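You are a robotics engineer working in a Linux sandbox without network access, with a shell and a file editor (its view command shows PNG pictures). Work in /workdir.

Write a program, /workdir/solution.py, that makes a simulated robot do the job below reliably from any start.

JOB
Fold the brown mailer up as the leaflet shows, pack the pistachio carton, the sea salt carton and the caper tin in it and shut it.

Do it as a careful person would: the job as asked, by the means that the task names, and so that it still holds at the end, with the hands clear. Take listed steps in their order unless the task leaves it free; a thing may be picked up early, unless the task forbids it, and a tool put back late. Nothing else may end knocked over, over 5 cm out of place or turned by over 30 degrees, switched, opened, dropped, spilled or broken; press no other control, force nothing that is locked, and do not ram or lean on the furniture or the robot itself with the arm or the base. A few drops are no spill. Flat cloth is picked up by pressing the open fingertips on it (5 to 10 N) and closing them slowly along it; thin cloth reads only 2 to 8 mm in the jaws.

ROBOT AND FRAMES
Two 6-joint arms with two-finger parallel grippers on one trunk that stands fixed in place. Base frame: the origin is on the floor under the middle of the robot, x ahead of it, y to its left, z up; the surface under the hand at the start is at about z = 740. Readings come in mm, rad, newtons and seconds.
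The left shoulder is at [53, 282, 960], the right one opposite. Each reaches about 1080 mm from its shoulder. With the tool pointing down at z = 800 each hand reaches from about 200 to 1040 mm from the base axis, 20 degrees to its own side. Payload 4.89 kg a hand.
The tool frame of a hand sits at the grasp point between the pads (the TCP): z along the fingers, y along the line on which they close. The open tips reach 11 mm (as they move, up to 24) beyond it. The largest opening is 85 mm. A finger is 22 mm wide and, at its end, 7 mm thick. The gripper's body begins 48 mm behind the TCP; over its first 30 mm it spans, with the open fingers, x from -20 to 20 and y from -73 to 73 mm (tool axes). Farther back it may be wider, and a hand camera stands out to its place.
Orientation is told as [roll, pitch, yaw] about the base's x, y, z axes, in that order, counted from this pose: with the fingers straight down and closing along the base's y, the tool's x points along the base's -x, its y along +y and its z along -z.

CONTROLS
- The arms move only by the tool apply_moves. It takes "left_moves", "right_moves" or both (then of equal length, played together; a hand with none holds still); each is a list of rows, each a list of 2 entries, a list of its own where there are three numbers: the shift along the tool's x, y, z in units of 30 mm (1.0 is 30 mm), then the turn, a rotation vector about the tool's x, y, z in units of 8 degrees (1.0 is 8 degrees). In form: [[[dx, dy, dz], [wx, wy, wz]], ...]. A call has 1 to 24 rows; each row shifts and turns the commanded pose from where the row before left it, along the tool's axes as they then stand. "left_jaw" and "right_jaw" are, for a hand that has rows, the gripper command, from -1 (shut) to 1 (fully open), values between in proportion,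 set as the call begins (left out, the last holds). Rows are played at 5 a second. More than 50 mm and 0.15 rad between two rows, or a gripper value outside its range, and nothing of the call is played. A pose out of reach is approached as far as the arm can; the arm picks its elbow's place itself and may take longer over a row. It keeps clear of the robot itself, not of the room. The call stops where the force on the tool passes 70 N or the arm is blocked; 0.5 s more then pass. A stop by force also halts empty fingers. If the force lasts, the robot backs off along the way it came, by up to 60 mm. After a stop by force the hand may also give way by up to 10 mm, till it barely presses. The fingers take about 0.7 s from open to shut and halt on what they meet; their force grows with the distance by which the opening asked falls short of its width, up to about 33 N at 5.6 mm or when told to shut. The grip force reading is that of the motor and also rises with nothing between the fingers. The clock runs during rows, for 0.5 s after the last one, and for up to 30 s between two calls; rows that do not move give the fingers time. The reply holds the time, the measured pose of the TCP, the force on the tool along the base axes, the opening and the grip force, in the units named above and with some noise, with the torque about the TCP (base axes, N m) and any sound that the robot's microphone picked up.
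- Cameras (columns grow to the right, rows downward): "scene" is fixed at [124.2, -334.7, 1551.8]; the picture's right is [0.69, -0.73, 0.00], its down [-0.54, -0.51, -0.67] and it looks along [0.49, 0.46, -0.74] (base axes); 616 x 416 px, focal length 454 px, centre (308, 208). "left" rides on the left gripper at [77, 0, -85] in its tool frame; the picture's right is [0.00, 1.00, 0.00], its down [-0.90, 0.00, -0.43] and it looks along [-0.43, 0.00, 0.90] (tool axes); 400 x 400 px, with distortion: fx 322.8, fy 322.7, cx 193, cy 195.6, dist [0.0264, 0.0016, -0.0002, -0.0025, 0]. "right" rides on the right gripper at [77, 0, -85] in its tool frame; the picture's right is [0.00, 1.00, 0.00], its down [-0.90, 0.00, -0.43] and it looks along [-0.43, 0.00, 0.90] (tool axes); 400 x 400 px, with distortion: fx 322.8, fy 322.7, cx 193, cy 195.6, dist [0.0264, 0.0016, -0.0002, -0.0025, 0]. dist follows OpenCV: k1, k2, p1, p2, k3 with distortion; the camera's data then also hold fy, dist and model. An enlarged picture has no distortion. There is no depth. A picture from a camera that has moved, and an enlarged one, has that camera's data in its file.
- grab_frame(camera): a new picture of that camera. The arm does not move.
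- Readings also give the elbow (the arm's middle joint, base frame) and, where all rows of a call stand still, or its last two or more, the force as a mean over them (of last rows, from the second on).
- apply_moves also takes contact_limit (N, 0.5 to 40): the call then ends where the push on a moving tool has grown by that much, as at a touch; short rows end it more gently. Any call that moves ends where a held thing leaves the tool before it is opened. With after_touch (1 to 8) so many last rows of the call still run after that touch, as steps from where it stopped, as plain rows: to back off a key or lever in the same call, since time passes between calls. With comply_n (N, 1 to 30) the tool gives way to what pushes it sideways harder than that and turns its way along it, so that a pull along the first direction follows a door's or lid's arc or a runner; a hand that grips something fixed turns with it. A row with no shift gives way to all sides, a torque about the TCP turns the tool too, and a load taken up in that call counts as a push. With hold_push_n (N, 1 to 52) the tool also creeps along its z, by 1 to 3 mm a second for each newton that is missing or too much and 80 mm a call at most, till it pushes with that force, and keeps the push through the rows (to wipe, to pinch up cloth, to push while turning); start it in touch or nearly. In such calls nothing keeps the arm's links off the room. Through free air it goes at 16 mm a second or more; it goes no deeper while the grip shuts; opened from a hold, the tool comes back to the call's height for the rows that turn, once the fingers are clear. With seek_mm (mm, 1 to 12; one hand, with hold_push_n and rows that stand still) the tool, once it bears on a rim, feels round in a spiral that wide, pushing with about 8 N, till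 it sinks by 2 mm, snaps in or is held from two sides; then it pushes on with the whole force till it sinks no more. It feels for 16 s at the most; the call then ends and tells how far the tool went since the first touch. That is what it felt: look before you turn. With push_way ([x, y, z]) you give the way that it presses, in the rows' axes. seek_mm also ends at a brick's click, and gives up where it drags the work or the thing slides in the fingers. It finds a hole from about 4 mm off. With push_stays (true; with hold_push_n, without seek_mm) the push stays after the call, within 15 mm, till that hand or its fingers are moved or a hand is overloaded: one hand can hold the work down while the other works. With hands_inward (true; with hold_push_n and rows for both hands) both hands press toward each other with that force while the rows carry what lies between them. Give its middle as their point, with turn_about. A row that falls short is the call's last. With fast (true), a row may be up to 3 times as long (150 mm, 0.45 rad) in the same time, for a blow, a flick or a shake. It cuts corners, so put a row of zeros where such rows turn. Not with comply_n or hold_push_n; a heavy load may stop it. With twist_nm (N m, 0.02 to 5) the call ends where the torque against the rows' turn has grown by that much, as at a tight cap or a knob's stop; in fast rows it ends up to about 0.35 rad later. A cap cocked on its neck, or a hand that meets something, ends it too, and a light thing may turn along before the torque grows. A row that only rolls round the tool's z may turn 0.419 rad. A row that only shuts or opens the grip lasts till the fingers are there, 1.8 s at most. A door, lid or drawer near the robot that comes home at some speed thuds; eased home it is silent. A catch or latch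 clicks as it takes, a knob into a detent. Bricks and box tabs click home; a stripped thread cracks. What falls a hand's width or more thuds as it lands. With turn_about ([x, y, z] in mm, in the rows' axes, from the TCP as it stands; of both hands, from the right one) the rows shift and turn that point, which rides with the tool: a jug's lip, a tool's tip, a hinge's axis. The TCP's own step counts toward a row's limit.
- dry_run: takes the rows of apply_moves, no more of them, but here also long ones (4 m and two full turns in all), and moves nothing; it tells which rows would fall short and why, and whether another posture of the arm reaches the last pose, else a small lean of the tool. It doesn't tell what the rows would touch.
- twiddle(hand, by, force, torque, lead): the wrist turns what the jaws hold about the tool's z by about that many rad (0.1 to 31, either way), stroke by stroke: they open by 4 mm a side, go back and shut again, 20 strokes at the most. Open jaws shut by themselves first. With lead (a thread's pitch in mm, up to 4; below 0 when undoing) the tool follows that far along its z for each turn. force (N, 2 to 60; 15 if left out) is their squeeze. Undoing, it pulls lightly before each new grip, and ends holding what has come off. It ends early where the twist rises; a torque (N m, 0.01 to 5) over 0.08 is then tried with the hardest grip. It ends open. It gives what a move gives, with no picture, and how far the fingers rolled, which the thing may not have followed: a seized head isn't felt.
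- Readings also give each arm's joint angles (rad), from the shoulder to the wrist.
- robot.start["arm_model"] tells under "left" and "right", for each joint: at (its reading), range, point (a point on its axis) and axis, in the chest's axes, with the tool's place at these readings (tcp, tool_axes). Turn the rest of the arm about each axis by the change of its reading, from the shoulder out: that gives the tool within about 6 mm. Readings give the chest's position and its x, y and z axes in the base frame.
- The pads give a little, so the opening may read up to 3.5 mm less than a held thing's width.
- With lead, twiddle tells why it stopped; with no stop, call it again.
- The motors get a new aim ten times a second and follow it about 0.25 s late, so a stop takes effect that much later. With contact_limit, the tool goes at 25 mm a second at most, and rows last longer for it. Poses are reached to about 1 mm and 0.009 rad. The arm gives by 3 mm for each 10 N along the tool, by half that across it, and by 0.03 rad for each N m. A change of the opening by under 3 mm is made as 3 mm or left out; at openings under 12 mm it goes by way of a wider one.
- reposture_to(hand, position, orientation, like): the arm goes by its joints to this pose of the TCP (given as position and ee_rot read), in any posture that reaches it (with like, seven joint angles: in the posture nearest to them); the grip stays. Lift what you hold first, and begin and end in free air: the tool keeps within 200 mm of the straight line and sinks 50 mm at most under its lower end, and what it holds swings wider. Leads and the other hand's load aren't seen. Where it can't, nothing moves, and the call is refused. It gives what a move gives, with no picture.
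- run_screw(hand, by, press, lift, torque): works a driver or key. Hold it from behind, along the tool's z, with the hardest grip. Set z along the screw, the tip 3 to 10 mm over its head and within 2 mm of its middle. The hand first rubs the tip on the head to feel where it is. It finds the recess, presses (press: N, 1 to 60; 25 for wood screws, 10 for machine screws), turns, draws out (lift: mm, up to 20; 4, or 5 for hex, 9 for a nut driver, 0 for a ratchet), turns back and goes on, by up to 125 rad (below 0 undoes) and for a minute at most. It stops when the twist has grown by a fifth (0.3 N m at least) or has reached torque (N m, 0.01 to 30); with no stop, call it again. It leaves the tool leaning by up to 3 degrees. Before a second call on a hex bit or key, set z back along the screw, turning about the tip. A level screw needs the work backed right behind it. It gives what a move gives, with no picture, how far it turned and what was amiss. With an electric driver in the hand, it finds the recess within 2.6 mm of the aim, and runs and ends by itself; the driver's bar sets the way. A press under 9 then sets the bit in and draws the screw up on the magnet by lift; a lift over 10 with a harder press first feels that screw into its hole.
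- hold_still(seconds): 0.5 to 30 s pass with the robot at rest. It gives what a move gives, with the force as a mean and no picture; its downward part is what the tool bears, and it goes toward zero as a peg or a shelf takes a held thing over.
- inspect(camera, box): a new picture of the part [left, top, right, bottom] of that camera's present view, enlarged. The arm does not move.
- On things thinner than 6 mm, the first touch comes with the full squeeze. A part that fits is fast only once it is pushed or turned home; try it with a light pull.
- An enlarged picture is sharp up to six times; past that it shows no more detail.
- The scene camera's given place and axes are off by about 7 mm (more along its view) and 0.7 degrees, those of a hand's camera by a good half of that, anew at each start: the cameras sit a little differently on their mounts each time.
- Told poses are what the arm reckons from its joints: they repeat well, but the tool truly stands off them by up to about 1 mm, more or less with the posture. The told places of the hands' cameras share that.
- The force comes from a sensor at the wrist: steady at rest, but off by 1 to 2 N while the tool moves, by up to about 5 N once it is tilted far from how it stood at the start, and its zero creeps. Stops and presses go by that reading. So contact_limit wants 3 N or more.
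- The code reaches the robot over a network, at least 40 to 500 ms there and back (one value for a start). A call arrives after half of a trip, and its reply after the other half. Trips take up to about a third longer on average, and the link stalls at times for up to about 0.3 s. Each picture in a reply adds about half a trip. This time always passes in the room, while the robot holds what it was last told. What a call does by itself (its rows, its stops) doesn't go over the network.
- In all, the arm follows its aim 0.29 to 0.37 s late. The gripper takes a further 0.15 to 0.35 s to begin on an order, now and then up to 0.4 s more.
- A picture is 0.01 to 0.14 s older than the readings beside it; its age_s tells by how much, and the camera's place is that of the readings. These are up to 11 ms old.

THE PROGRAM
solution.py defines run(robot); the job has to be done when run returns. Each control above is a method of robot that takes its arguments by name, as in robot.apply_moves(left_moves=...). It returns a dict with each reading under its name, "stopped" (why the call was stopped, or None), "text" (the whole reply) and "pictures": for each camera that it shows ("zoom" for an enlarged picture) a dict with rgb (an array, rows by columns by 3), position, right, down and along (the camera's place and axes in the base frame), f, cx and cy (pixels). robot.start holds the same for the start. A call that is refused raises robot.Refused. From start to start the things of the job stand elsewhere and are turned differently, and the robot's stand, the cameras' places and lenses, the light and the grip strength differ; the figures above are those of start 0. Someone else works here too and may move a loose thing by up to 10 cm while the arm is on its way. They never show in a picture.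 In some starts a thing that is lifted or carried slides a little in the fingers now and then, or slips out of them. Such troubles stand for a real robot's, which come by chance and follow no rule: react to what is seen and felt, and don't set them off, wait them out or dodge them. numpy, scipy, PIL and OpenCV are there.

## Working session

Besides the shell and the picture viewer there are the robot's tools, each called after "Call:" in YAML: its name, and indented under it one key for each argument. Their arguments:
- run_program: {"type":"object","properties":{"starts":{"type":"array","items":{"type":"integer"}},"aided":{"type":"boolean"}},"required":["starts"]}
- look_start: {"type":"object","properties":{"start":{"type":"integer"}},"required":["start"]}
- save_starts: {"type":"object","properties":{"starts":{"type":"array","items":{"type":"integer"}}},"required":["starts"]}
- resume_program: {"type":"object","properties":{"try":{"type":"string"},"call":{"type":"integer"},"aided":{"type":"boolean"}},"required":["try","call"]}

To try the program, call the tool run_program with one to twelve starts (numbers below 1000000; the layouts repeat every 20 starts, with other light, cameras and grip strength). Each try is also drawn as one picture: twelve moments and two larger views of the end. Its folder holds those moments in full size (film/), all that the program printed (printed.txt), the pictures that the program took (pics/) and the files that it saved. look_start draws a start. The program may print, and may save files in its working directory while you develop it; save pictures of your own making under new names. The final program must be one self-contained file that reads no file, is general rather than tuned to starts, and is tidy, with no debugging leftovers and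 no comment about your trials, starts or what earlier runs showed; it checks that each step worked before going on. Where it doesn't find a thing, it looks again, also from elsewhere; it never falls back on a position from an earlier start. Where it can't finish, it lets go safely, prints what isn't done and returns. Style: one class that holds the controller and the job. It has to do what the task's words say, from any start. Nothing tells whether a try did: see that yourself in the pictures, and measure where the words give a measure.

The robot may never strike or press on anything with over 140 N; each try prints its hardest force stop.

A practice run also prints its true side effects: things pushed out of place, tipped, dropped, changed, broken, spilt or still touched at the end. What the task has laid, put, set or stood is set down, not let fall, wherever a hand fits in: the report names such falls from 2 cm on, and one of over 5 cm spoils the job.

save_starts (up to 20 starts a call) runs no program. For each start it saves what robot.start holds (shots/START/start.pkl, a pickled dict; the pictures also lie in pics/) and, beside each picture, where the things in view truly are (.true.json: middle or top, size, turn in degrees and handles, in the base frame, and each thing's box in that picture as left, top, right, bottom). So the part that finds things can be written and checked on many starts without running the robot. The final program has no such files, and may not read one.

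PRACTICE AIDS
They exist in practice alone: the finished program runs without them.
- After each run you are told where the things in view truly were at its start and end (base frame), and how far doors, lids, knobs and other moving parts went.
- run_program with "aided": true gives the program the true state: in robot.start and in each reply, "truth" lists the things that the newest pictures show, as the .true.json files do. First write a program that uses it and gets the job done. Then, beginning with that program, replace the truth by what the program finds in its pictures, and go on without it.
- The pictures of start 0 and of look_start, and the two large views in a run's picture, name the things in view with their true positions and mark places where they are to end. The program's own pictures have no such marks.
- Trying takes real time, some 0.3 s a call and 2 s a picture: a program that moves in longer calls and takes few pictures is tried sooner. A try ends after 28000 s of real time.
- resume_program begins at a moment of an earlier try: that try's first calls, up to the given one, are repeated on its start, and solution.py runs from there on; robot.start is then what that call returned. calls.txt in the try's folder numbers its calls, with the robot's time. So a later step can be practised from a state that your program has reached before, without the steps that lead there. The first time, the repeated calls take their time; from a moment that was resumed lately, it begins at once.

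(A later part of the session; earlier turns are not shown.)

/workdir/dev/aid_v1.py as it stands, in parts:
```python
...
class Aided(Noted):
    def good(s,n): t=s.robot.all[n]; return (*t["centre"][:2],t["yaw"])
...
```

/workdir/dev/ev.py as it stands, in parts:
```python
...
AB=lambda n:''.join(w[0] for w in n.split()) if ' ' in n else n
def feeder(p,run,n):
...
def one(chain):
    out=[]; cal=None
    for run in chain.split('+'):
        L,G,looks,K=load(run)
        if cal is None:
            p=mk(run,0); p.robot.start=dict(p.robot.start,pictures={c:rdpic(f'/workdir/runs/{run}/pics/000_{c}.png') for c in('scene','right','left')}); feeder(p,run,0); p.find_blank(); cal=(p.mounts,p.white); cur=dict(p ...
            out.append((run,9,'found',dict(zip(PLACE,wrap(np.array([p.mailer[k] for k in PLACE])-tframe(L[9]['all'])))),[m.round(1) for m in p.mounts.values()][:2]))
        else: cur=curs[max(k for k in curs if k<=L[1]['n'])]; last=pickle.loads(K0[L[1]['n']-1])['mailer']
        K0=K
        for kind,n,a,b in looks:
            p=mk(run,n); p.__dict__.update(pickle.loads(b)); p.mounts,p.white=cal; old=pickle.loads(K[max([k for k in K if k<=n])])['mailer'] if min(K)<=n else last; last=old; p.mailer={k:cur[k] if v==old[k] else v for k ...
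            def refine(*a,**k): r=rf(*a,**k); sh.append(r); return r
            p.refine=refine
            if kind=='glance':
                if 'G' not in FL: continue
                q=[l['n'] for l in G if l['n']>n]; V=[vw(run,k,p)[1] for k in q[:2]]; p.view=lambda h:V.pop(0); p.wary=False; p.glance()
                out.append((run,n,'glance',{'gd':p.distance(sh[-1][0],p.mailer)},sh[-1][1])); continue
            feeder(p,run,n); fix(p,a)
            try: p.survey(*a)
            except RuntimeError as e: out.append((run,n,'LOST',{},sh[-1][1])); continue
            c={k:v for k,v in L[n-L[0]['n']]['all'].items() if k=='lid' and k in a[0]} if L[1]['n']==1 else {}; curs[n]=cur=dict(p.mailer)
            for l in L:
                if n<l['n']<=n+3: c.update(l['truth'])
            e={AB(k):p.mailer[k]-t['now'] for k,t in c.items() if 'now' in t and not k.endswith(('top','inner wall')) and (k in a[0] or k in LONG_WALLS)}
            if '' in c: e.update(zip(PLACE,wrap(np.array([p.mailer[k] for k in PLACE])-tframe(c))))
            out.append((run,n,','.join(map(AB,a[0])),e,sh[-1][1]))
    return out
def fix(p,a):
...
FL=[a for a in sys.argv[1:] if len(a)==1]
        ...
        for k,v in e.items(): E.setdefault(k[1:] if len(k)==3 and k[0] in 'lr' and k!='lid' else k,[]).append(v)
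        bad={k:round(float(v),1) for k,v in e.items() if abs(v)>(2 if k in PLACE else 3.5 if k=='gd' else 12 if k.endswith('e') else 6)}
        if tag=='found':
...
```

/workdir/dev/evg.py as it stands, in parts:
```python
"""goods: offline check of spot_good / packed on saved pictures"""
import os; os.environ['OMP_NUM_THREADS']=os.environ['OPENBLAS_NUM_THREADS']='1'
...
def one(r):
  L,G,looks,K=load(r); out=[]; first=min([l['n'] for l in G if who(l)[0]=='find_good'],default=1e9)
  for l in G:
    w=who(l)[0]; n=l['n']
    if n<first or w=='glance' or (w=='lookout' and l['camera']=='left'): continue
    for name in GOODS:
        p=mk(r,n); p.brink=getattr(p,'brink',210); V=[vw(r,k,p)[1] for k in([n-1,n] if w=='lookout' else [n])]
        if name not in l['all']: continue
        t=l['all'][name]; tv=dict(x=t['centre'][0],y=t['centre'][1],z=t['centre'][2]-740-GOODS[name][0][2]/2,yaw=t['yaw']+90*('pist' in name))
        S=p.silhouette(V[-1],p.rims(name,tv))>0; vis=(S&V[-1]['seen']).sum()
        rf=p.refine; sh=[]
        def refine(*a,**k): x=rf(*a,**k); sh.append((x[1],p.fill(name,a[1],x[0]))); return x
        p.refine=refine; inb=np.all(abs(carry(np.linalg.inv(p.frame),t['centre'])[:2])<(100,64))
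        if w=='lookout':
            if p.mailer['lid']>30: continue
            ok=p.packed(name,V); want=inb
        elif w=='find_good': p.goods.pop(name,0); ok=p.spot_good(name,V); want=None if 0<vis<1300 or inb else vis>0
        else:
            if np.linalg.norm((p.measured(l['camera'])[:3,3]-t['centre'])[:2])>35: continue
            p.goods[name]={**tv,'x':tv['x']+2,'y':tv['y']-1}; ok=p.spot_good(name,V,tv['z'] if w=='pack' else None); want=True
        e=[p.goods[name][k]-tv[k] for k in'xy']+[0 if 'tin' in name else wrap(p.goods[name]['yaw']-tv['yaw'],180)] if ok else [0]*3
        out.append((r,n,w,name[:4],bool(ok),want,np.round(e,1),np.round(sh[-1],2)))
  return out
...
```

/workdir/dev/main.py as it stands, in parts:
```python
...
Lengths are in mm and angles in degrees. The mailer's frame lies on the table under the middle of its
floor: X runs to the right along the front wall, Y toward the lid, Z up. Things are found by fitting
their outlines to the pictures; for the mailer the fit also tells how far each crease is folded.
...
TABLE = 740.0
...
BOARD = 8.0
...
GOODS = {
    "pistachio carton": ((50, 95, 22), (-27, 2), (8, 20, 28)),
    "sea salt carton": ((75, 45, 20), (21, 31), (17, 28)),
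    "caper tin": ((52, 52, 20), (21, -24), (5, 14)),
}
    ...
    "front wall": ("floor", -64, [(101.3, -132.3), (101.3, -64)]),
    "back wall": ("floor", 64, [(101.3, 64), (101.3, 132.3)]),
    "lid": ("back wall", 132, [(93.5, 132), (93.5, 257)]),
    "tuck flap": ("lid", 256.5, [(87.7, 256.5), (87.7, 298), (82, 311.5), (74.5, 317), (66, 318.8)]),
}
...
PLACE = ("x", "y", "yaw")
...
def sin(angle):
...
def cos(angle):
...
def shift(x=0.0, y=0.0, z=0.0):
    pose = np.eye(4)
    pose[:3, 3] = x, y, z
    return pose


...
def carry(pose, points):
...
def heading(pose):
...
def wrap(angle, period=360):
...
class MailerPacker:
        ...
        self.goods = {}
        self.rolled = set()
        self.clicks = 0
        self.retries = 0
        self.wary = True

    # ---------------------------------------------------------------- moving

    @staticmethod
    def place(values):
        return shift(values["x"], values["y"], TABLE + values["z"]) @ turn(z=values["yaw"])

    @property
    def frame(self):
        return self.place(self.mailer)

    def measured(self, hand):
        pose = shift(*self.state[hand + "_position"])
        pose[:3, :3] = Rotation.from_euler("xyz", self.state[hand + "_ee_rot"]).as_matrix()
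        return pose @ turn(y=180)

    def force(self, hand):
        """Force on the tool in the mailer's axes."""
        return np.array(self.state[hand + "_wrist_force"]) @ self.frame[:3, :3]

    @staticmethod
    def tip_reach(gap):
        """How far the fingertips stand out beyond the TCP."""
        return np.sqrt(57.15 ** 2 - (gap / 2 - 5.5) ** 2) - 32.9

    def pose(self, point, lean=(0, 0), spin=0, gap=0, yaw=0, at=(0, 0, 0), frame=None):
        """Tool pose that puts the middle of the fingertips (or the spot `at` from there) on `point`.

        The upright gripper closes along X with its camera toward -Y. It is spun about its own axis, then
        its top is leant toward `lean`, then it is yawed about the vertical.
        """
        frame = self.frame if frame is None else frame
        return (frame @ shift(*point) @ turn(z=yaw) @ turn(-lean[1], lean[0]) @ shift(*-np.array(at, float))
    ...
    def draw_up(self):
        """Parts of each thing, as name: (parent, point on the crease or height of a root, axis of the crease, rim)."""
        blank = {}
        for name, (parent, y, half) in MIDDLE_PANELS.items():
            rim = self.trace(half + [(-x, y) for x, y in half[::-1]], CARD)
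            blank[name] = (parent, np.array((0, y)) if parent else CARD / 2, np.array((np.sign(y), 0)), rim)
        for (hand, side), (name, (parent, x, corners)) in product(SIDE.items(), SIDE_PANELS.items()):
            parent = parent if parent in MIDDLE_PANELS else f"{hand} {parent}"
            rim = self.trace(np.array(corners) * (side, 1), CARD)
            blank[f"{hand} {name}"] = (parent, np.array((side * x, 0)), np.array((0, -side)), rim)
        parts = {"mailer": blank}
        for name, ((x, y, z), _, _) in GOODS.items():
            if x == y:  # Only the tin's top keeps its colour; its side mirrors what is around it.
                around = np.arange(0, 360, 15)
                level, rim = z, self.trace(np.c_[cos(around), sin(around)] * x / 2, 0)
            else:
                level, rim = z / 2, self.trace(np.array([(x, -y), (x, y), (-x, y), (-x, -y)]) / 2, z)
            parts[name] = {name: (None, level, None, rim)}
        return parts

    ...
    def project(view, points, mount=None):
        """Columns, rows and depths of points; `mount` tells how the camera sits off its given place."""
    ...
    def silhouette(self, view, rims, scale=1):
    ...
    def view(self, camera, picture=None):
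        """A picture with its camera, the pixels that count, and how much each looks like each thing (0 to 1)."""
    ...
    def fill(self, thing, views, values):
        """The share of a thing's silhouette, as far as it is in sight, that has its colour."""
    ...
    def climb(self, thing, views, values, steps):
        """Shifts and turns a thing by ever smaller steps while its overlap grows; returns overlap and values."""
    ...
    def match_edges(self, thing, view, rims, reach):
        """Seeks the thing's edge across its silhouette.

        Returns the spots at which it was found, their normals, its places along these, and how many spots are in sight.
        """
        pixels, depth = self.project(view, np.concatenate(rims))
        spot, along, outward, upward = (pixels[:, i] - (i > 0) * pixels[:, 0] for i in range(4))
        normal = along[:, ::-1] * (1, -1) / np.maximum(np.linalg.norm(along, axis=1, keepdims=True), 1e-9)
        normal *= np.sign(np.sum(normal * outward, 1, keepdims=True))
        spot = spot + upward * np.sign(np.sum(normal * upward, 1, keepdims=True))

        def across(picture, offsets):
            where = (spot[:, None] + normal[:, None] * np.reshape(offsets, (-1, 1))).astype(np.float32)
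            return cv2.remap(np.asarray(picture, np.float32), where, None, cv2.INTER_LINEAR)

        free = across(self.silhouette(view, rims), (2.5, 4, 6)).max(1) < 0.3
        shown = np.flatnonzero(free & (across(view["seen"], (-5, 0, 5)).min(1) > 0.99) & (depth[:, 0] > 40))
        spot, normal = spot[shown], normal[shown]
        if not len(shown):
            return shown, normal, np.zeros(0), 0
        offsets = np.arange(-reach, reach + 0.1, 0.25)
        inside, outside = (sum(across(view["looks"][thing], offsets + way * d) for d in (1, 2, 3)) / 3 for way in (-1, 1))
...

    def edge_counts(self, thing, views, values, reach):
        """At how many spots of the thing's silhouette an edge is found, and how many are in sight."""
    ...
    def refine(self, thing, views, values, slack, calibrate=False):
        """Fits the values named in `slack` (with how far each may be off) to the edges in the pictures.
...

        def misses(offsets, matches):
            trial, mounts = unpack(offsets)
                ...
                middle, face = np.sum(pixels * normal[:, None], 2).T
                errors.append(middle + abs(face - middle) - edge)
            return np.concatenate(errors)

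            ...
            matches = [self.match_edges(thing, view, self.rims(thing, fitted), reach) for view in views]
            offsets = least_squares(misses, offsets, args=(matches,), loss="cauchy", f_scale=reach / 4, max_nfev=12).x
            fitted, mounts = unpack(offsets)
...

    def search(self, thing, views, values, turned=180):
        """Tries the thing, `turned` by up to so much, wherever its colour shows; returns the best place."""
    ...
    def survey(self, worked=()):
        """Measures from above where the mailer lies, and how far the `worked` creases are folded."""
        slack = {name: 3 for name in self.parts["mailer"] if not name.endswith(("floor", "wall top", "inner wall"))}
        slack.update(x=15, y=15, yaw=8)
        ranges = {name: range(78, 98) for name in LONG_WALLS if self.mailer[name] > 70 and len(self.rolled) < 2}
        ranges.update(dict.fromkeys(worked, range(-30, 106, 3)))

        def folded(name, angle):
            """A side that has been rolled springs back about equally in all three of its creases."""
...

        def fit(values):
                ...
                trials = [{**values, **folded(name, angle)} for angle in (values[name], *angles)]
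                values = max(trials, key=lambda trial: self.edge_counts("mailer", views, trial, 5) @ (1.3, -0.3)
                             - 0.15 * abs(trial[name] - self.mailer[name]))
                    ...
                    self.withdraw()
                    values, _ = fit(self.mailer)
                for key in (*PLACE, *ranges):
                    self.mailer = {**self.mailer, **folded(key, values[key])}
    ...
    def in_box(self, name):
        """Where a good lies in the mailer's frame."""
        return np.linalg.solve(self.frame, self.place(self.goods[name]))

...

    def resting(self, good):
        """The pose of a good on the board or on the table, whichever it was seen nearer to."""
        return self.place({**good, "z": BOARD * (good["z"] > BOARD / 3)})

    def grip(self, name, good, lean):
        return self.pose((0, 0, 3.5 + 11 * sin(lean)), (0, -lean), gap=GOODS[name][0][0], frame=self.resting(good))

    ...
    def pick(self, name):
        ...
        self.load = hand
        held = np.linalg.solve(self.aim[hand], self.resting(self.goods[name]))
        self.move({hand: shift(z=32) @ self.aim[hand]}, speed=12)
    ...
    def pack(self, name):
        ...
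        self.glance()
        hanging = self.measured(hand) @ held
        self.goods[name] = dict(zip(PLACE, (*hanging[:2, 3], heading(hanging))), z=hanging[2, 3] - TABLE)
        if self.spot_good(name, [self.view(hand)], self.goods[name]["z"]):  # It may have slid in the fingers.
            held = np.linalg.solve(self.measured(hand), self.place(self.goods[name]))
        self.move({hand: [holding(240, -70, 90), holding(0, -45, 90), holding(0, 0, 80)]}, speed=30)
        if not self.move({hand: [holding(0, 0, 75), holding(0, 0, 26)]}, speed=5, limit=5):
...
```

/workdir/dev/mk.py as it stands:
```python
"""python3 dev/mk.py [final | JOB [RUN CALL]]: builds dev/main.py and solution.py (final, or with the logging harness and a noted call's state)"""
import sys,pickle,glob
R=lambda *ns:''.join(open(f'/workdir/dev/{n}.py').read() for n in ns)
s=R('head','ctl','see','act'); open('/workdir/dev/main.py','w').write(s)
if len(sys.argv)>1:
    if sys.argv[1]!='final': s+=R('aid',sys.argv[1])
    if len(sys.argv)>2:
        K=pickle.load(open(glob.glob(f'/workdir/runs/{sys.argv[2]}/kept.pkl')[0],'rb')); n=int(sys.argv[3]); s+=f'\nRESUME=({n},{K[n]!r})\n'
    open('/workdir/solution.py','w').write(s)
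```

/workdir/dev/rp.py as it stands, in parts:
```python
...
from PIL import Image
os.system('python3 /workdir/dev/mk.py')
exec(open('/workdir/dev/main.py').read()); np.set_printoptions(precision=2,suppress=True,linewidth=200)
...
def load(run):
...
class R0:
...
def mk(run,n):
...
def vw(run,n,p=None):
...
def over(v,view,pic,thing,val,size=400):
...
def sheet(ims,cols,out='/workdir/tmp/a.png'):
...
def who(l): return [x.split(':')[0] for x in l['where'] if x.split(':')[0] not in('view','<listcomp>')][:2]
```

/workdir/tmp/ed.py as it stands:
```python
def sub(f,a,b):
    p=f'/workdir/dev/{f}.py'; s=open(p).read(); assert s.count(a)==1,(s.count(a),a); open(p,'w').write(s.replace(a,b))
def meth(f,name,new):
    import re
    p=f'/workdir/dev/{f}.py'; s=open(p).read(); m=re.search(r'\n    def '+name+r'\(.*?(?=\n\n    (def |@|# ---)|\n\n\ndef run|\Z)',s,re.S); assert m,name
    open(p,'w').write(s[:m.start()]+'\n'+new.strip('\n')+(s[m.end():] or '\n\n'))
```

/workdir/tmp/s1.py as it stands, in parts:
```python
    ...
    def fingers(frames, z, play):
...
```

View /workdir/tmp/a.png

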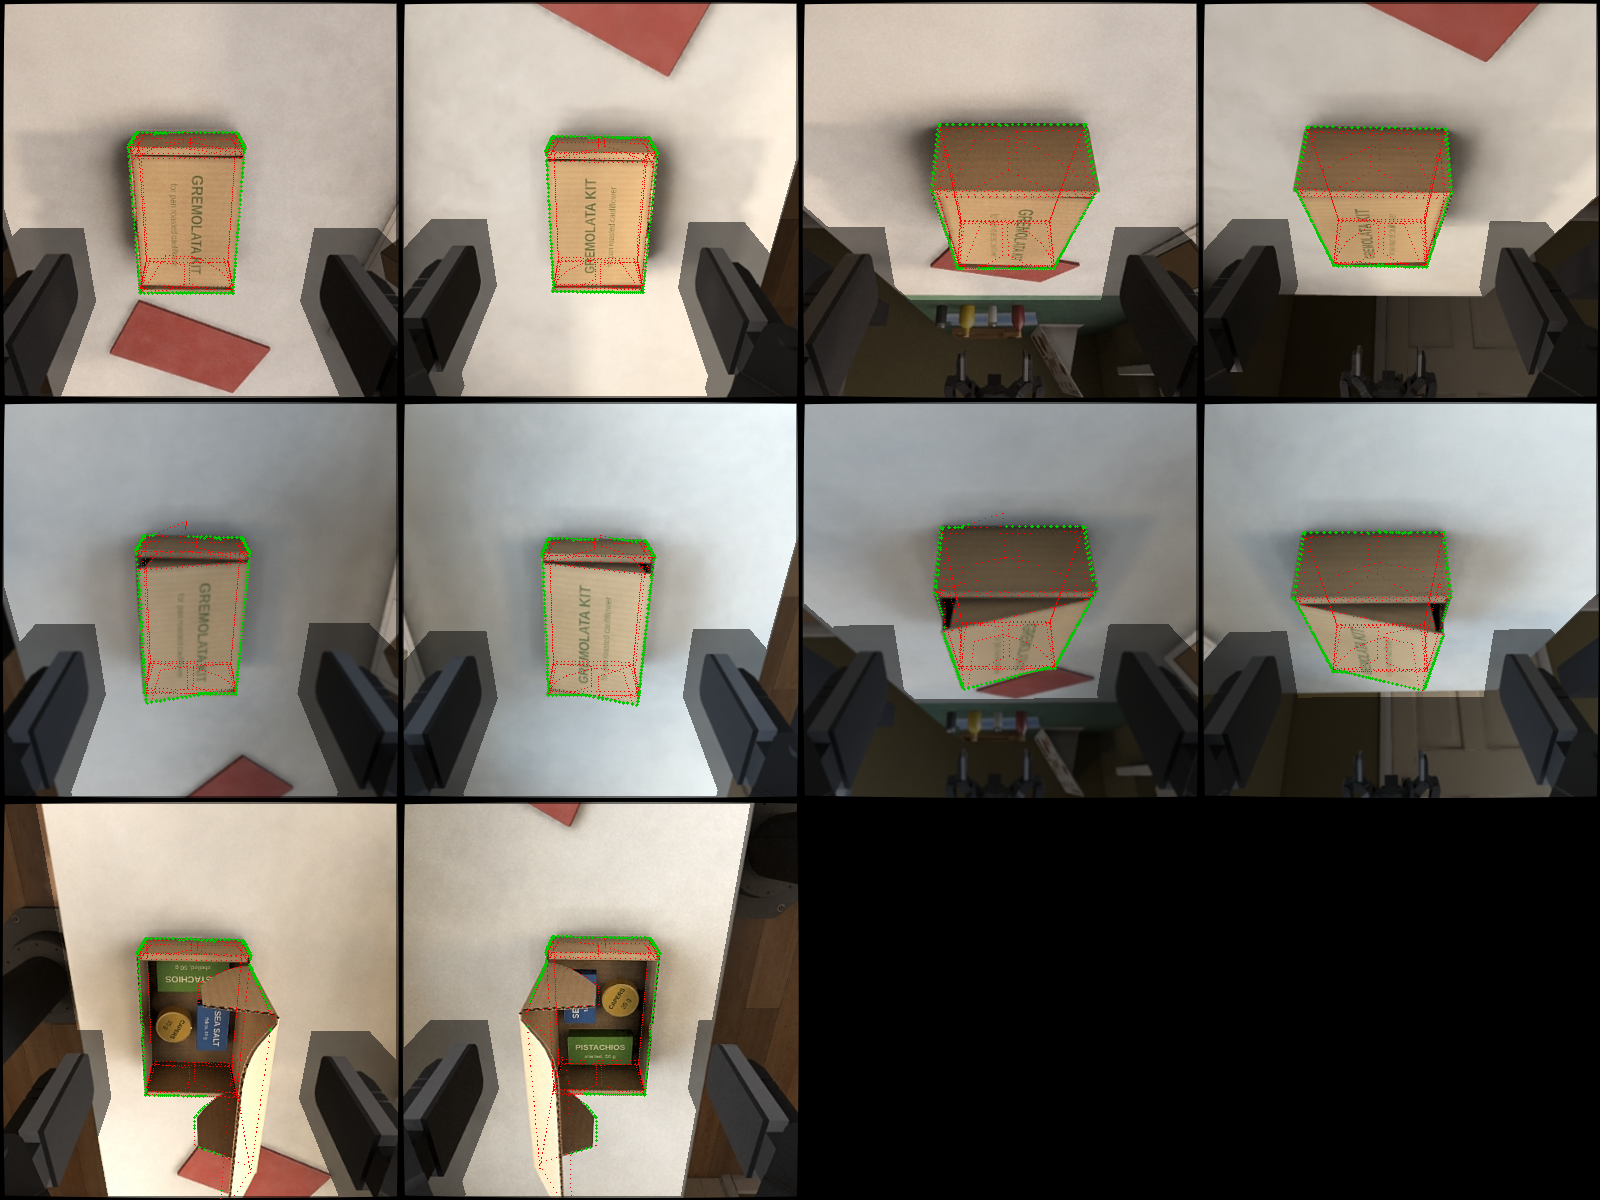

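```bash
cd /workdir/tmp && cat > e.py <<'E'
from ed import *
sub('act','@ (1.3, -0.3)','@ worth')
sub('act','''range(-30, 106, 3)))
''','''range(-30, 106, 3)))
        worth = (1 if "lid" in worked else 1.5, -1)  # A shut lid's rims lie on the walls', so only missing edges tell.
''')
sub('see','''        free = across(self.silhouette(view, rims), (2.5, 4, 6)).max(1) < 0.3
''','''        free = (across(self.silhouette(view, rims), (2.5, 4, 6)).max(1) < 0.3) & (across(view["looks"]["glare"], -4)[:, 0] < 0.5)
''')
sub('see','''        pose = np.eye(4)
''','''        looks["glare"] = (rgb[..., 0] > 232) & (brown < 0.7)
        pose = np.eye(4)
''')
sub('ev','''            feeder(p,run,n); fix(p,a)
''','''            if 'N' in FL and a[0] and not('lid' in a[0] and cur['lid']>20):
                keep=dict(p.mailer); feeder(p,run,pn)
                try: p.survey(*a); out.append((run,n,'NEG',{'n_'+AB(k)[-2:]:p.mailer[k]-(-30 if 'ear' in k else cur[k]) for k in a[0]},1))
                except RuntimeError: pass
                p.mailer=keep
            feeder(p,run,n); fix(p,a); pn=n
''')
sub('ev',"cur=dict(p.mailer); curs={}","cur=dict(p.mailer); curs={}; pn=0")
sub('ev',"12 if k.endswith('e')","45 if k in('n_be','n_fe') else 12 if k.endswith('e')")
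E
python3 e.py && cd .. && time python3 dev/ev.py N $(cd runs; ls -d 034*) 031_start4 031_start5 2>&1 | tail -5
```

```text
34/0 104 NEG {'n_be': 117.0} 1; 34/0 132 NEG {'n_be': 115.1, 'n_fe': 114.9} 1; 34/0 146 NEG {'n_be': 115.1, 'n_fe': 115.0} 1; 34/1 179 NEG {'n_ow': -24.6} 1; 34/1 212 NEG {'n_ow': 50.6} 1; 34/10 179 NEG {'n_ow': 50.1} 1; 34/10 214 NEG {'n_ow': 51.5} 1; 34/12 179 NEG {'n_ow': -24.3} 1; 34/12 212 NEG {'n_ow': 51.5} 1; 34/13 180 NEG {'n_ow': -24.4} 1; 34/13 215 NEG {'n_ow': 49.4} 1; 34/14 166 NEG {'n_ow': -24.4} 1; 34/14 204 NEG {'n_ow': 50.4} 1; 34/14 413 LOST {} 0.99; 34/14 445 LOST {} 0.99; 34/2 167 NEG {'n_ow': 50.7} 1; 34/2 201 NEG {'n_ow': 49.1} 1; 34/2 426 lid,tf {'lid': -6.2} 0.97; 34/2 442 lid,tf {'lid': -31.4} 0.77; 34/6 178 NEG {'n_ow': 49.9} 1; 34/6 211 NEG {'n_ow': 49.0} 1; 34/7 187 NEG {'n_ow': 50.6} 1; 34/7 228 NEG {'n_ow': 51.4} 1; 34/7 420 NEG {'n_tf': 20.5} 1; 34/9 167 NEG {'n_ow': -24.2} 1; 34/9 200 NEG {'n_ow': 51.8} 1; 31/4 205 NEG {'n_ow': 52.0} 1; 31/4 239 NEG {'n_ow': 50.5} 1; 31/5 174 NEG {'n_ow': 51.3} 1; 31/5 195 NEG {'n_ow': -25.5} 1; 
x:-0.2±0.4 y:0.0±0.4 yaw:-0.0±0.2 bw:0.1±0.3 fw:-0.0±0.3 n_fw:-0.5±0.3 n_bw:0.3±0.2 n_be:14.9±36.4 n_fe:7.4±31.1 be:2.7±4.5 fe:0.5±1.6 n_ow:10.6±24.4 ow:0.4±0.5 n_lw:-0.2±0.2 lw:-1.3±0.6 n_tf:2.4±6.1 tf:-1.6±1.2 lid:-3.9±5.8 share [0.77 0.98 1.  ] 255s
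real	4m15.309s
user	8m0.382s
sys	0m2.147s
```

```bash
cd /workdir && cat > tmp/q2.py <<'E'
import sys; sys.path.insert(0,'/workdir/dev')
from rp import *
ims=[]
for run,n,upd in (('034_start14',413,{'lid':90,'tuck flap':90}),('034_start2',442,{'lid':90,'tuck flap':90})):
    L,G,looks,K=load(run)
    p=mk(run,n); p.mailer.update({**upd,'front wall':90,'back wall':90}); V=[]
    print([(l['n'],who(l)[0]) for l in G if l['n']>n][:6],{k:round(v) for k,v in p.mailer.items()})
    for k in [l['n'] for l in G if l['n']>n][:4 if 'lid' in upd else 2]:
        p,v,pic,l=vw(run,k,p); V.append((v,pic))
    p.mailer=p.refine('mailer',[v for v,_ in V],p.mailer,dict(x=15,y=15,yaw=8))[0]
    for v,pic in V: ims.append(over(p,v,pic,'mailer',p.mailer))
    nm='lid' if 'lid' in upd else 'tuck flap'
    print(run,[(a,*map(int,p.edge_counts('mailer',[v for v,_ in V],{**p.mailer,nm:a},5))) for a in (range(54,95,6))])
sheet(ims,4)
E
python3 tmp/q2.py
```

```text
[(415, 'lookout'), (416, 'lookout'), (418, 'side_views'), (419, 'side_views'), (423, 'glance'), (424, 'glance')] {'floor': 0, 'front wall': 90, 'back wall': 90, 'lid': 90, 'tuck flap': 90, 'left front ear': 85, 'left back ear': 85, 'left lid wing': 91, 'left outer wall': 89, 'left wall top': 89, 'left inner wall': 89, 'right front ear': 85, 'right back ear': 93, 'right lid wing': 91, 'right outer wall': 90, 'right wall top': 90, 'right inner wall': 90, 'x': 517, 'y': 203, 'yaw': -90, 'z': 0}
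034_start14 [(54, 834, 1120), (60, 804, 1089), (66, 801, 1088), (72, 934, 1140), (78, 1193, 1299), (84, 1269, 1306), (90, 1038, 1038)]
[(444, 'lookout'), (445, 'lookout'), (447, 'side_views'), (448, 'side_views')] {'floor': 0, 'front wall': 90, 'back wall': 90, 'lid': 90, 'tuck flap': 90, 'left front ear': 85, 'left back ear': 90, 'left lid wing': 90, 'left outer wall': 90, 'left wall top': 90, 'left inner wall': 90, 'right front ear': 81, 'right back ear': 85, 'right lid wing': 91, 'right outer wall': 90, 'right wall top': 90, 'right inner wall': 90, 'x': 520, 'y': 202, 'yaw': -91, 'z': 0}
034_start2 [(54, 828, 1033), (60, 814, 1037), (66, 782, 994), (72, 902, 1047), (78, 1157, 1244), (84, 1273, 1302), (90, 1039, 1040)]
```

View /workdir/tmp/a.png

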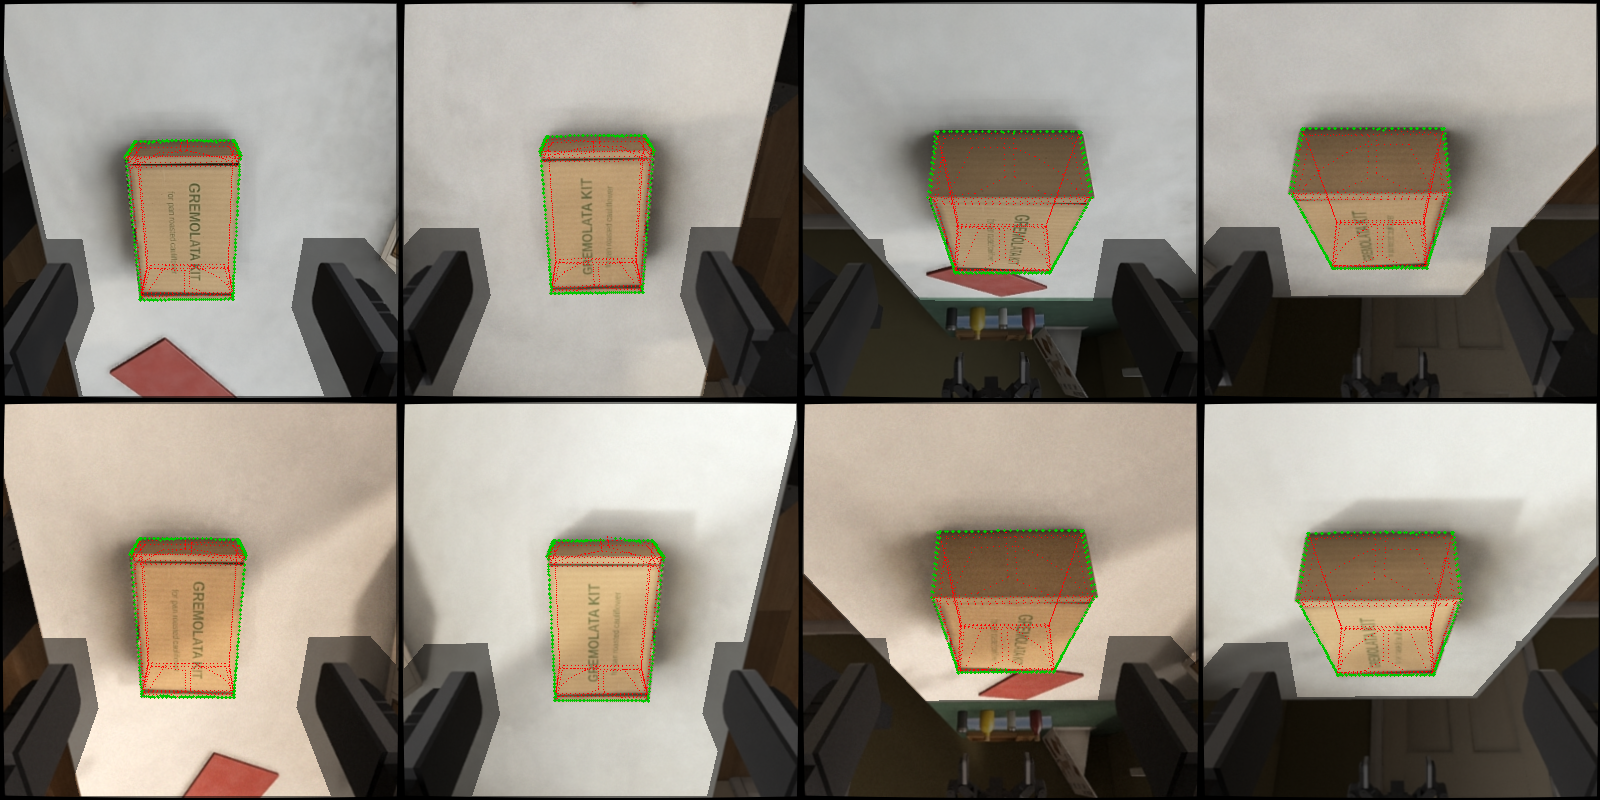

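```bash
cd /workdir && cat > tmp/q2.py <<'E'
import sys; sys.path.insert(0,'/workdir/dev')
from ev import *
for run,n,upd in (('034_start14',413,{'lid':90,'tuck flap':90}),('034_start2',442,{'lid':90,'tuck flap':90}),('034_start2',426,{'lid':90,'tuck flap':90})):
    p=mk(run,n); p.mailer.update({**upd,'front wall':90,'back wall':90}); feeder(p,run,n); rf=p.refine
    def refine(*a,**k):
        r=rf(*a,**k); print('   ',len(a[1]),{AB(k):(round(a[2][k]),round(v)) for k,v in r[0].items() if abs(v-a[2][k])>1.5 or k in upd},round(r[1],2)); return r
    p.refine=refine; print(run); p.survey(upd)
E
python3 tmp/q2.py 2>&1 | tail -30; python3 dev/ev.py 034_start14 034_start2
```

```text
034_start14
    2 {'lid': (90, 90), 'tf': (90, 90)} 1.0
    2 {'lid': (90, 46), 'tf': (90, 90)} 0.69
    2 {'lid': (90, 90), 'tf': (90, 90), 'x': (513, 517)} 1.0
    2 {'lid': (90, 45), 'tf': (90, 90)} 0.68
    2 {'lid': (90, 90), 'tf': (90, 90)} 1.0
    2 {'lid': (90, 88), 'tf': (90, 90), 'lfe': (85, 82), 'lbe': (85, 83), 'low': (89, 92), 'rfe': (85, 82), 'row': (90, 94)} 0.99
Traceback (most recent call last):
  File "/workdir/tmp/q2.py", line 7, in <module>
    p.refine=refine; print(run); p.survey(upd)
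                                 ~~~~~~~~^^^^^
  File "<string>", line 545, in survey
  File "/workdir/dev/ev.py", line 12, in lookout
    if len(q)<2 or who(next(l for l in G if l['n']==q[0]))[0] not in('lookout','side_views'): raise RuntimeError('more pics')
                                                                                              ^^^^^^^^^^^^^^^^^^^^^^^^^^^^^^^
RuntimeError: more pics
34/14 413 LOST {} 0.99; 34/14 445 LOST {} 0.99; 34/2 426 lid,tf {'lid': -6.2} 0.97; 34/2 442 lid,tf {'lid': -31.4} 0.77; 
x:-0.2±0.3 y:0.4±0.2 yaw:-0.1±0.1 fw:-0.1±0.2 bw:0.1±0.2 be:1.2±2.3 fe:1.6±1.0 ow:0.3±0.4 lw:-0.9±0.2 tf:-0.6±0.1 lid:-8.7±10.2 share [0.77 0.98 1.  ] 35s
```

```bash
cd /workdir/tmp && cat > e.py <<'E'
from ed import *
sub('see','def misses(offsets, matches):','def misses(offsets, matches, scale):')
sub('see','''                errors.append(middle + abs(face - middle) - edge)
''','''                miss = (middle + abs(face - middle) - edge) / scale
                errors.append(np.sign(miss) * scale * np.sqrt(np.log1p(miss ** 2)))  # Stray edges count less.
''')
sub('see','args=(matches,), loss="cauchy", f_scale=reach / 4, max_nfev=12','args=(matches, reach / 4), max_nfev=12')
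sub('ev',"and a[0] and not(","and a[0] and not(len(p.rolled) and 'outer' in str(a[0])) and not(")
E
python3 e.py && cd .. && time python3 dev/ev.py N $(cd runs; ls -d 034*) 031_start4 031_start5 2>&1 | tail -5
```

```text
34/0 104 NEG {'n_be': 115.0} 1; 34/0 132 NEG {'n_be': 115.1, 'n_fe': 114.9} 1; 34/0 146 NEG {'n_be': 123.0, 'n_fe': 115.0} 1; 34/13 449 lid,tf {'lid': -6.7} 0.97; 34/2 426 lid,tf {'lid': -6.2} 0.98; 34/7 412 tf {'tf': 7.3} 0.87; 34/7 420 NEG {'n_tf': 53.9} 1; 34/7 420 tf {'tf': 6.1} 0.89; 31/4 130 rbe,rfe {'rbe': 12.6} 0.98; 
x:-0.2±0.4 y:0.1±0.4 yaw:-0.0±0.2 bw:0.0±0.2 fw:-0.0±0.4 n_fw:-0.1±0.5 n_bw:0.5±0.2 n_be:15.3±37.0 n_fe:7.5±31.0 be:2.7±4.5 fe:0.7±2.0 n_ow:0.3±0.3 ow:0.5±0.4 n_lw:-0.5±0.4 lw:-3.5±1.2 n_tf:5.2±16.3 tf:-0.6±3.9 lid:-2.6±1.8 share [0.77 0.98 0.99] 227s
real	3m46.868s
user	7m10.261s
sys	0m1.208s
```

```bash
cd /workdir && time python3 dev/evg.py $(cd runs; ls -d 034*) 2>&1 | tail -30
```

```text
034_start6 377 lookout sea  False True [0 0 0] [0. 0.]
034_start6 394 lookout sea  False True [0 0 0] [0. 0.]
034_start7 268 pack pist False True [0 0 0] [0.19 0.53]
034_start7 330 pack cape False True [0 0 0] [0. 0.]
034_start7 381 lookout sea  False True [0 0 0] [0. 0.]
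034_start7 398 lookout sea  False True [0 0 0] [0.72 0.52]
034_start7 415 lookout pist True True [-44.6   2.6  -3.5] [0.57 0.7 ]
034_start7 415 lookout sea  False True [0 0 0] [0. 0.]
034_start7 423 lookout pist True True [-46.    2.2  -2.6] [0.6  0.69]
034_start7 423 lookout sea  False True [0 0 0] [0. 0.]
034_start9 293 close_in cape True True [ 4.  -1.4  0. ] [0.89 0.91]
034_start9 295 close_in cape True True [11.3 -0.1  0. ] [1.   0.87]
034_start9 302 pack cape False True [0 0 0] [0. 0.]
034_start9 314 close_in cape True True [12.3  0.1  0. ] [1.   0.93]
034_start9 316 close_in cape True True [10.8  0.3  0. ] [0.86 0.86]
034_start9 323 pack cape False True [0 0 0] [0. 0.]
034_start9 374 lookout sea  False True [0 0 0] [0. 0.]
034_start9 391 lookout sea  False True [0 0 0] [0.5  0.51]
('close_in', 'cape') 18 err [12.3  1.4  0. ] min share,fill [0.8  0.83]
('close_in', 'pist') 22 err [2.1 2.1 0.7] min share,fill [1.  0.9]
('close_in', 'sea ') 19 err [12.4  5.2  1.9] min share,fill [0.96 0.89]
('find_good', 'cape') 11 err [2.5 1.7 0. ] min share,fill [1.   0.76]
('find_good', 'pist') 11 err [7.7 4.8 3. ] min share,fill [0.89 0.88]
('find_good', 'sea ') 19 err [3.6 3.1 0.6] min share,fill [0.76 0.84]
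('lookout', 'cape') 34 err [2.3 1.  0. ] min share,fill [0.71 0.84]
('lookout', 'pist') 60 err [46.   2.6  3.5] min share,fill [0.57 0.69]
('lookout', 'sea ') 24 err [1.  1.4 1.4] min share,fill [0. 0.]
('pack', 'cape') 5 err [9.7 0.8 0. ] min share,fill [0.35 0.63]
('pack', 'pist') 9 err [2.5 1.1 0.8] min share,fill [0.21 0.72]
('pack', 'sea ') 8 err [3.9 1.9 0.3] min share,fill [0.5  0.57]
real	0m35.048s
user	1m3.045s
sys	0m0.977s
```

```bash
cd /workdir && python3 dev/evg.py $(cd runs; ls -d 034*) 2>&1 | grep -E "^034.*(close_in|pack)"; cat > tmp/q3.py <<'E'
import sys; sys.path.insert(0,'/workdir/dev')
from rp import *
ims=[]; name='caper tin'
for r in ('034_start9','034_start2','034_start7','034_start13'):
  L,G,looks,K=load(r); c=0
  for l in G:
    w=who(l)[0]; n=l['n']
    if w not in('close_in','pack') or name not in l['all'] or c>=3: continue
    p,v,pic,_=vw(r,n); t=l['all'][name]; tv=dict(x=t['centre'][0],y=t['centre'][1],z=t['centre'][2]-750,yaw=0)
    if np.linalg.norm((p.measured(l['camera'])[:3,3]-t['centre'])[:2])>35: continue
    c+=1; u=p.project(v,np.array([t['centre']]))[0][0].astype(int); u=np.clip(u,110,290); cr=lambda im:im[u[1]-110:u[1]+110,u[0]-110:u[0]+110]
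    im=over(p,v,pic,name,None)
    for z in (-10,10):
        a=np.arange(0,360,10)
        for q in p.project(v,np.array(t['centre'])+np.c_[26*cos(a),26*sin(a),0*a+z])[0]: cv2.circle(im,tuple(np.rint(q).astype(int).tolist()),1,(0,0,255),-1)
    ims+=[cr(im),cr((v['looks'][name]*255).astype(np.uint8))]
sheet(ims,6)
E
python3 tmp/q3.py
```

```text
034_start1 289 pack sea  True True [ 3.7 -1.   0.3] [0.52 0.86]
034_start1 305 close_in cape True True [10.8  0.3  0. ] [1.   0.95]
034_start1 314 pack cape True True [-8.9 -0.8  0. ] [0.39 0.73]
034_start12 314 pack cape False True [0 0 0] [0. 0.]
034_start13 283 close_in sea  True True [12.4 -5.2 -1.9] [1.   0.93]
034_start13 317 close_in cape True True [10.9  0.4  0. ] [0.8 0.9]
034_start14 297 close_in cape True True [10.7 -0.3  0. ] [1.   0.94]
034_start2 278 pack sea  True True [ 3.9 -1.   0.2] [0.56 0.65]
034_start2 294 close_in cape True True [3.6 0.5 0. ] [0.97 0.95]
034_start2 296 close_in cape True True [10.6  0.3  0. ] [1.   0.93]
034_start6 322 pack cape True True [-9.7  0.8  0. ] [0.56 0.63]
034_start7 268 pack pist False True [0 0 0] [0.19 0.53]
034_start7 330 pack cape False True [0 0 0] [0. 0.]
034_start9 293 close_in cape True True [ 4.  -1.4  0. ] [0.89 0.91]
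034_start9 295 close_in cape True True [11.3 -0.1  0. ] [1.   0.87]
034_start9 302 pack cape False True [0 0 0] [0. 0.]
034_start9 314 close_in cape True True [12.3  0.1  0. ] [1.   0.93]
034_start9 316 close_in cape True True [10.8  0.3  0. ] [0.86 0.86]
034_start9 323 pack cape False True [0 0 0] [0. 0.]
```

View /workdir/tmp/a.png

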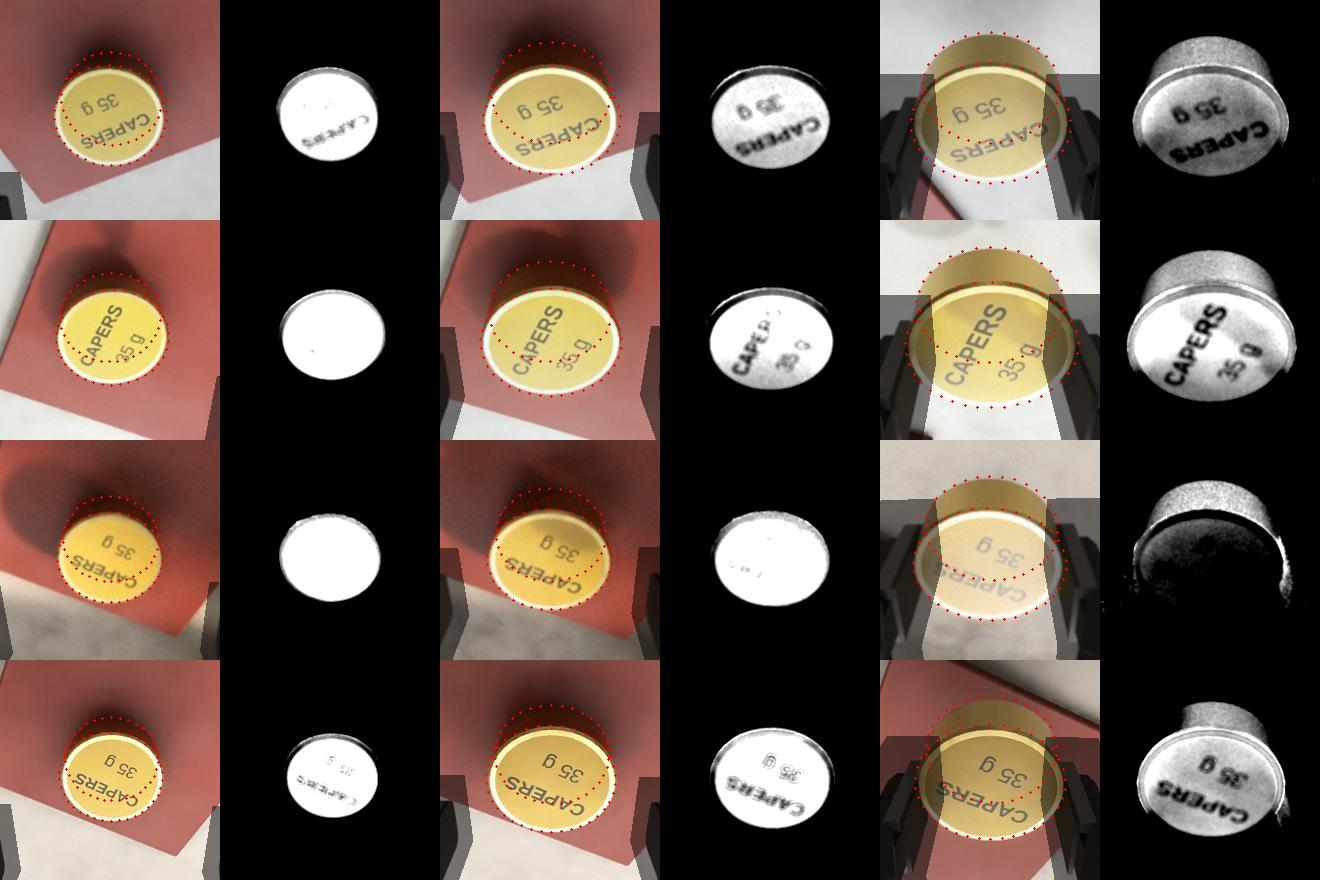

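```bash
cd /workdir && cat > tmp/q4.py <<'E'
import sys; sys.path.insert(0,'/workdir/dev')
from rp import *
for r in sorted(os.listdir('/workdir/runs')):
  if r[:3] not in('031','034'): continue
  L,_=pickle.load(open(f'/workdir/runs/{r}/log.pkl','rb')); out=[]; base=None
  for l in L:
    if l['call']!='apply_moves': continue
    w=[x.split(':')[0] for x in l['where']]
    if not('pack' in w or 'pick' in w) or 'close_in' in w or 'find_good' in w or l['state']['right_grasp_force']<3: 
        if base is not None: out.append('|')
        base=None; continue
    r0=R0(); r0.start=l['state']; T=MailerPacker.measured(type('S',(),{'state':l['state']}),'right')
    for name in GOODS:
        if name in l['truth']:
            t=l['truth'][name]; c=carry(np.linalg.inv(T),t['centre'])
            if np.linalg.norm(c)<45:
                if base is None: base=c; last=c; out.append(f"{name[:3]}({c[0]:.0f},{c[2]:.0f})F{l['state']['right_grasp_force']:.0f}")
                elif np.linalg.norm(c-last)>1: out.append('d(%.0f,%.0f)t%.0f'%(*(c-base)[[0,2]],t['tilt'])); last=c
  if out: print(r[1:3]+'/'+r[9:],*out)
E
python3 tmp/q4.py
```

```text
31/11 pis(1,15)F12 |
31/15 pis(1,15)F17 d(1,-0)t0 | sea(-0,11)F13 d(0,1)t0 d(0,3)t0 | cap(-4,15)F17 d(-1,-0)t0 d(-0,-0)t0 | cap(0,20)F18 |
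31/16 pis(-0,18)F12 d(1,0)t1 | sea(-1,12)F10 d(1,-0)t0 |
31/18 pis(-1,14)F16 | sea(0,12)F12 |
31/4 pis(1,15)F16 |
31/5 pis(-0,14)F8 | sea(-0,11)F7 |
34/1 pis(1,14)F10 | sea(1,11)F9 | cap(8,11)F11 |
34/10 pis(-0,16)F14 | pis(-0,15)F14 | pis(-1,16)F14 d(-1,-1)t0 d(-0,6)t1 |
34/12 pis(1,14)F10 | sea(2,11)F9 d(1,0)t0 | cap(3,11)F11 d(1,1)t0 d(0,0)t0 |
34/13 pis(1,15)F14 d(-0,0)t0 | sea(2,11)F13 | cap(9,11)F15 d(1,1)t0 |
34/14 pis(1,16)F8 | sea(0,11)F7 | cap(9,11)F7 d(1,1)t0 d(-1,1)t0 |
34/2 pis(1,15)F13 d(0,-0)t0 | sea(3,12)F12 | cap(11,10)F17 d(1,0)t0 |
34/6 pis(1,15)F15 d(-1,-0)t0 d(1,5)t1 d(1,4)t1 d(0,5)t0 | sea(3,11)F12 | cap(2,11)F14 |
34/7 pis(-0,14)F7 | sea(2,11)F7 | cap(3,11)F9 d(-1,1)t0 |
34/9 pis(2,15)F12 d(0,3)t1 | sea(1,12)F12 | cap(10,10)F15 d(0,1)t0 | cap(12,15)F18 d(-0,1)t3 |
```

```bash
cd /workdir/tmp && cat > e.py <<'E'
from ed import *
meth('act','spot_good','''
    @staticmethod
    def on_board(view, good):
        """Tells whether a good's middle lies within what is seen of the board around it."""
        spots = view["ground"][view["seen"] & view["looks"]["board"]].astype(np.float32)
        near = spots[np.linalg.norm(spots - (good["x"], good["y"]), axis=1) < 110]
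        return len(near) > 50 and cv2.pointPolygonTest(cv2.convexHull(near), (good["x"], good["y"]), True) > -6

    def spot_good(self, name, views, z=None):
        """Seeks a good in pictures, where it was last seen and elsewhere; tells whether it was found."""
        slack = dict.fromkeys(PLACE, 15)
        last = {**self.goods.get(name, dict.fromkeys(PLACE, 0.0)), "z": z or BOARD}
        fits = [self.refine(name, views, seed, slack) for seed in (last, self.search(name, views, last, 90))]
        values, share = max(fits, key=lambda fit: fit[1] + self.fill(name, views, fit[0]))
        if z is None and not self.on_board(views[0], values):
            values, share = self.refine(name, views, self.climb(name, views, {**values, "z": 0}, (4, 2))[1], slack)
        found = share > (0.2 if z else 0.55) and self.fill(name, views, values) > 0.55
        if found:
            across, along, _ = GOODS[name][0]
            self.goods[name] = {**values, "yaw": last["yaw"] + (across != along) * wrap(values["yaw"] - last["yaw"], 180)}
        return found
''')
sub('act','''    def resting(self, good):
        """The pose of a good on the board or on the table, whichever it was seen nearer to."""
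        return self.place({**good, "z": BOARD * (good["z"] > BOARD / 3)})

''','')
sub('act','frame=self.resting(good)','frame=self.place(good)')
sub('act','self.resting(self.goods[name])','self.place(self.goods[name])')
sub('act','''        hanging = self.measured(hand) @ held
        self.goods[name] = dict(zip(PLACE, (*hanging[:2, 3], heading(hanging))), z=hanging[2, 3] - TABLE)
        if self.spot_good(name, [self.view(hand)], self.goods[name]["z"]):  # It may have slid in the fingers.
            held = np.linalg.solve(self.measured(hand), self.place(self.goods[name]))
''','')
sub('see','''        looks["glare"]''','''        looks["board"] = (red > 0.25) & (red > yellow + 0.15)
        looks["glare"]''')
sub('see','''# Only the tin's top keeps its colour; its side mirrors what is around it.''','''# Only the label on the tin's top keeps its colour; the metal mirrors what is around it.''')
sub('see','''* x / 2, 0)''','''* (x / 2 - 1.5), 0)''')
sub('act','''        slack.update(x=15, y=15, yaw=8)
''','''        slack.update(dict.fromkeys(worked, 8), x=15, y=15, yaw=8)
''')
sub('act','''                    values, _ = fit(self.mailer)
''','''                    del slack["lid"]
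                    values, _ = fit(self.mailer)
''')
sub('evg',"if n<first or w=='glance'","if n<first or w in('glance','pack','side_views')")
sub('evg',"if p.mailer['lid']>30: continue","if p.mailer['right lid wing']>30: continue")
E
python3 e.py && cd .. && time python3 dev/evg.py $(cd runs; ls -d 034* 031*) 2>&1 | tail -40
```

```text
031_start15 320 pick cape True True [ 4.1 -0.2  0. ] [0.6  0.87]
031_start15 323 pick cape False True [0 0 0] [0.44 0.81]
031_start15 337 lookout pist False True [0 0 0] [0.55 0.72]
031_start15 337 lookout sea  False True [0 0 0] [0. 0.]
031_start15 351 lookout sea  True True [ 16.8 -12.3 -88.6] [0.61 0.68]
031_start15 359 lookout pist False True [0 0 0] [0.97 0.8 ]
031_start15 362 lookout pist False True [0 0 0] [1.   0.83]
031_start15 365 lookout pist False True [0 0 0] [0.89 0.74]
031_start18 324 pick cape True True [-3.6 -0.3  0. ] [0.92 0.94]
034_start13 280 find_good pist True None [-136.1 -677.5   -1.1] [0.59 0.93]
034_start13 283 close_in sea  True True [12.  -4.9 -2. ] [1.   0.91]
034_start13 314 find_good pist True None [-145.8 -677.7   -1.2] [0.68 0.93]
034_start14 269 find_good pist True None [-131.6 -675.4   -1.2] [0.65 0.89]
034_start14 294 find_good pist True None [-136.9 -675.2   -1.3] [0.65 0.88]
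034_start2 314 lookout cape True True [-4.2  0.8  0. ] [0.62 0.88]
034_start9 314 close_in cape False True [0 0 0] [0.28 0.82]
('close_in', 'cape') 17 err [3.1 1.1 0. ] min share,fill [0.74 0.77]
('close_in', 'pist') 22 err [1.7 1.8 0.7] min share,fill [0.87 0.88]
('close_in', 'sea ') 19 err [12.   4.9  2. ] min share,fill [0.65 0.87]
('find_good', 'cape') 18 err [1.2 1.9 0. ] min share,fill [1.   0.89]
('find_good', 'pist') 17 err [4.3 3.2 3.9] min share,fill [0.69 0.79]
('find_good', 'sea ') 31 err [2.4 3.1 1.2] min share,fill [0.91 0.82]
('lookout', 'cape') 9 err [4.2 0.8 0. ] min share,fill [0.62 0.88]
('lookout', 'pist') 68 err [2.  1.7 2.7] min share,fill [0.84 0.77]
('lookout', 'sea ') 37 err [16.8 12.3 88.6] min share,fill [0.61 0.68]
('pick', 'cape') 11 err [4.1 1.1 0. ] min share,fill [0.6  0.85]
('pick', 'pist') 7 err [1.3 1.7 0.5] min share,fill [1.   0.91]
('pick', 'sea ') 5 err [1.5 0.8 0.5] min share,fill [0.95 0.91]
real	0m39.323s
user	1m12.083s
sys	0m0.793s
```

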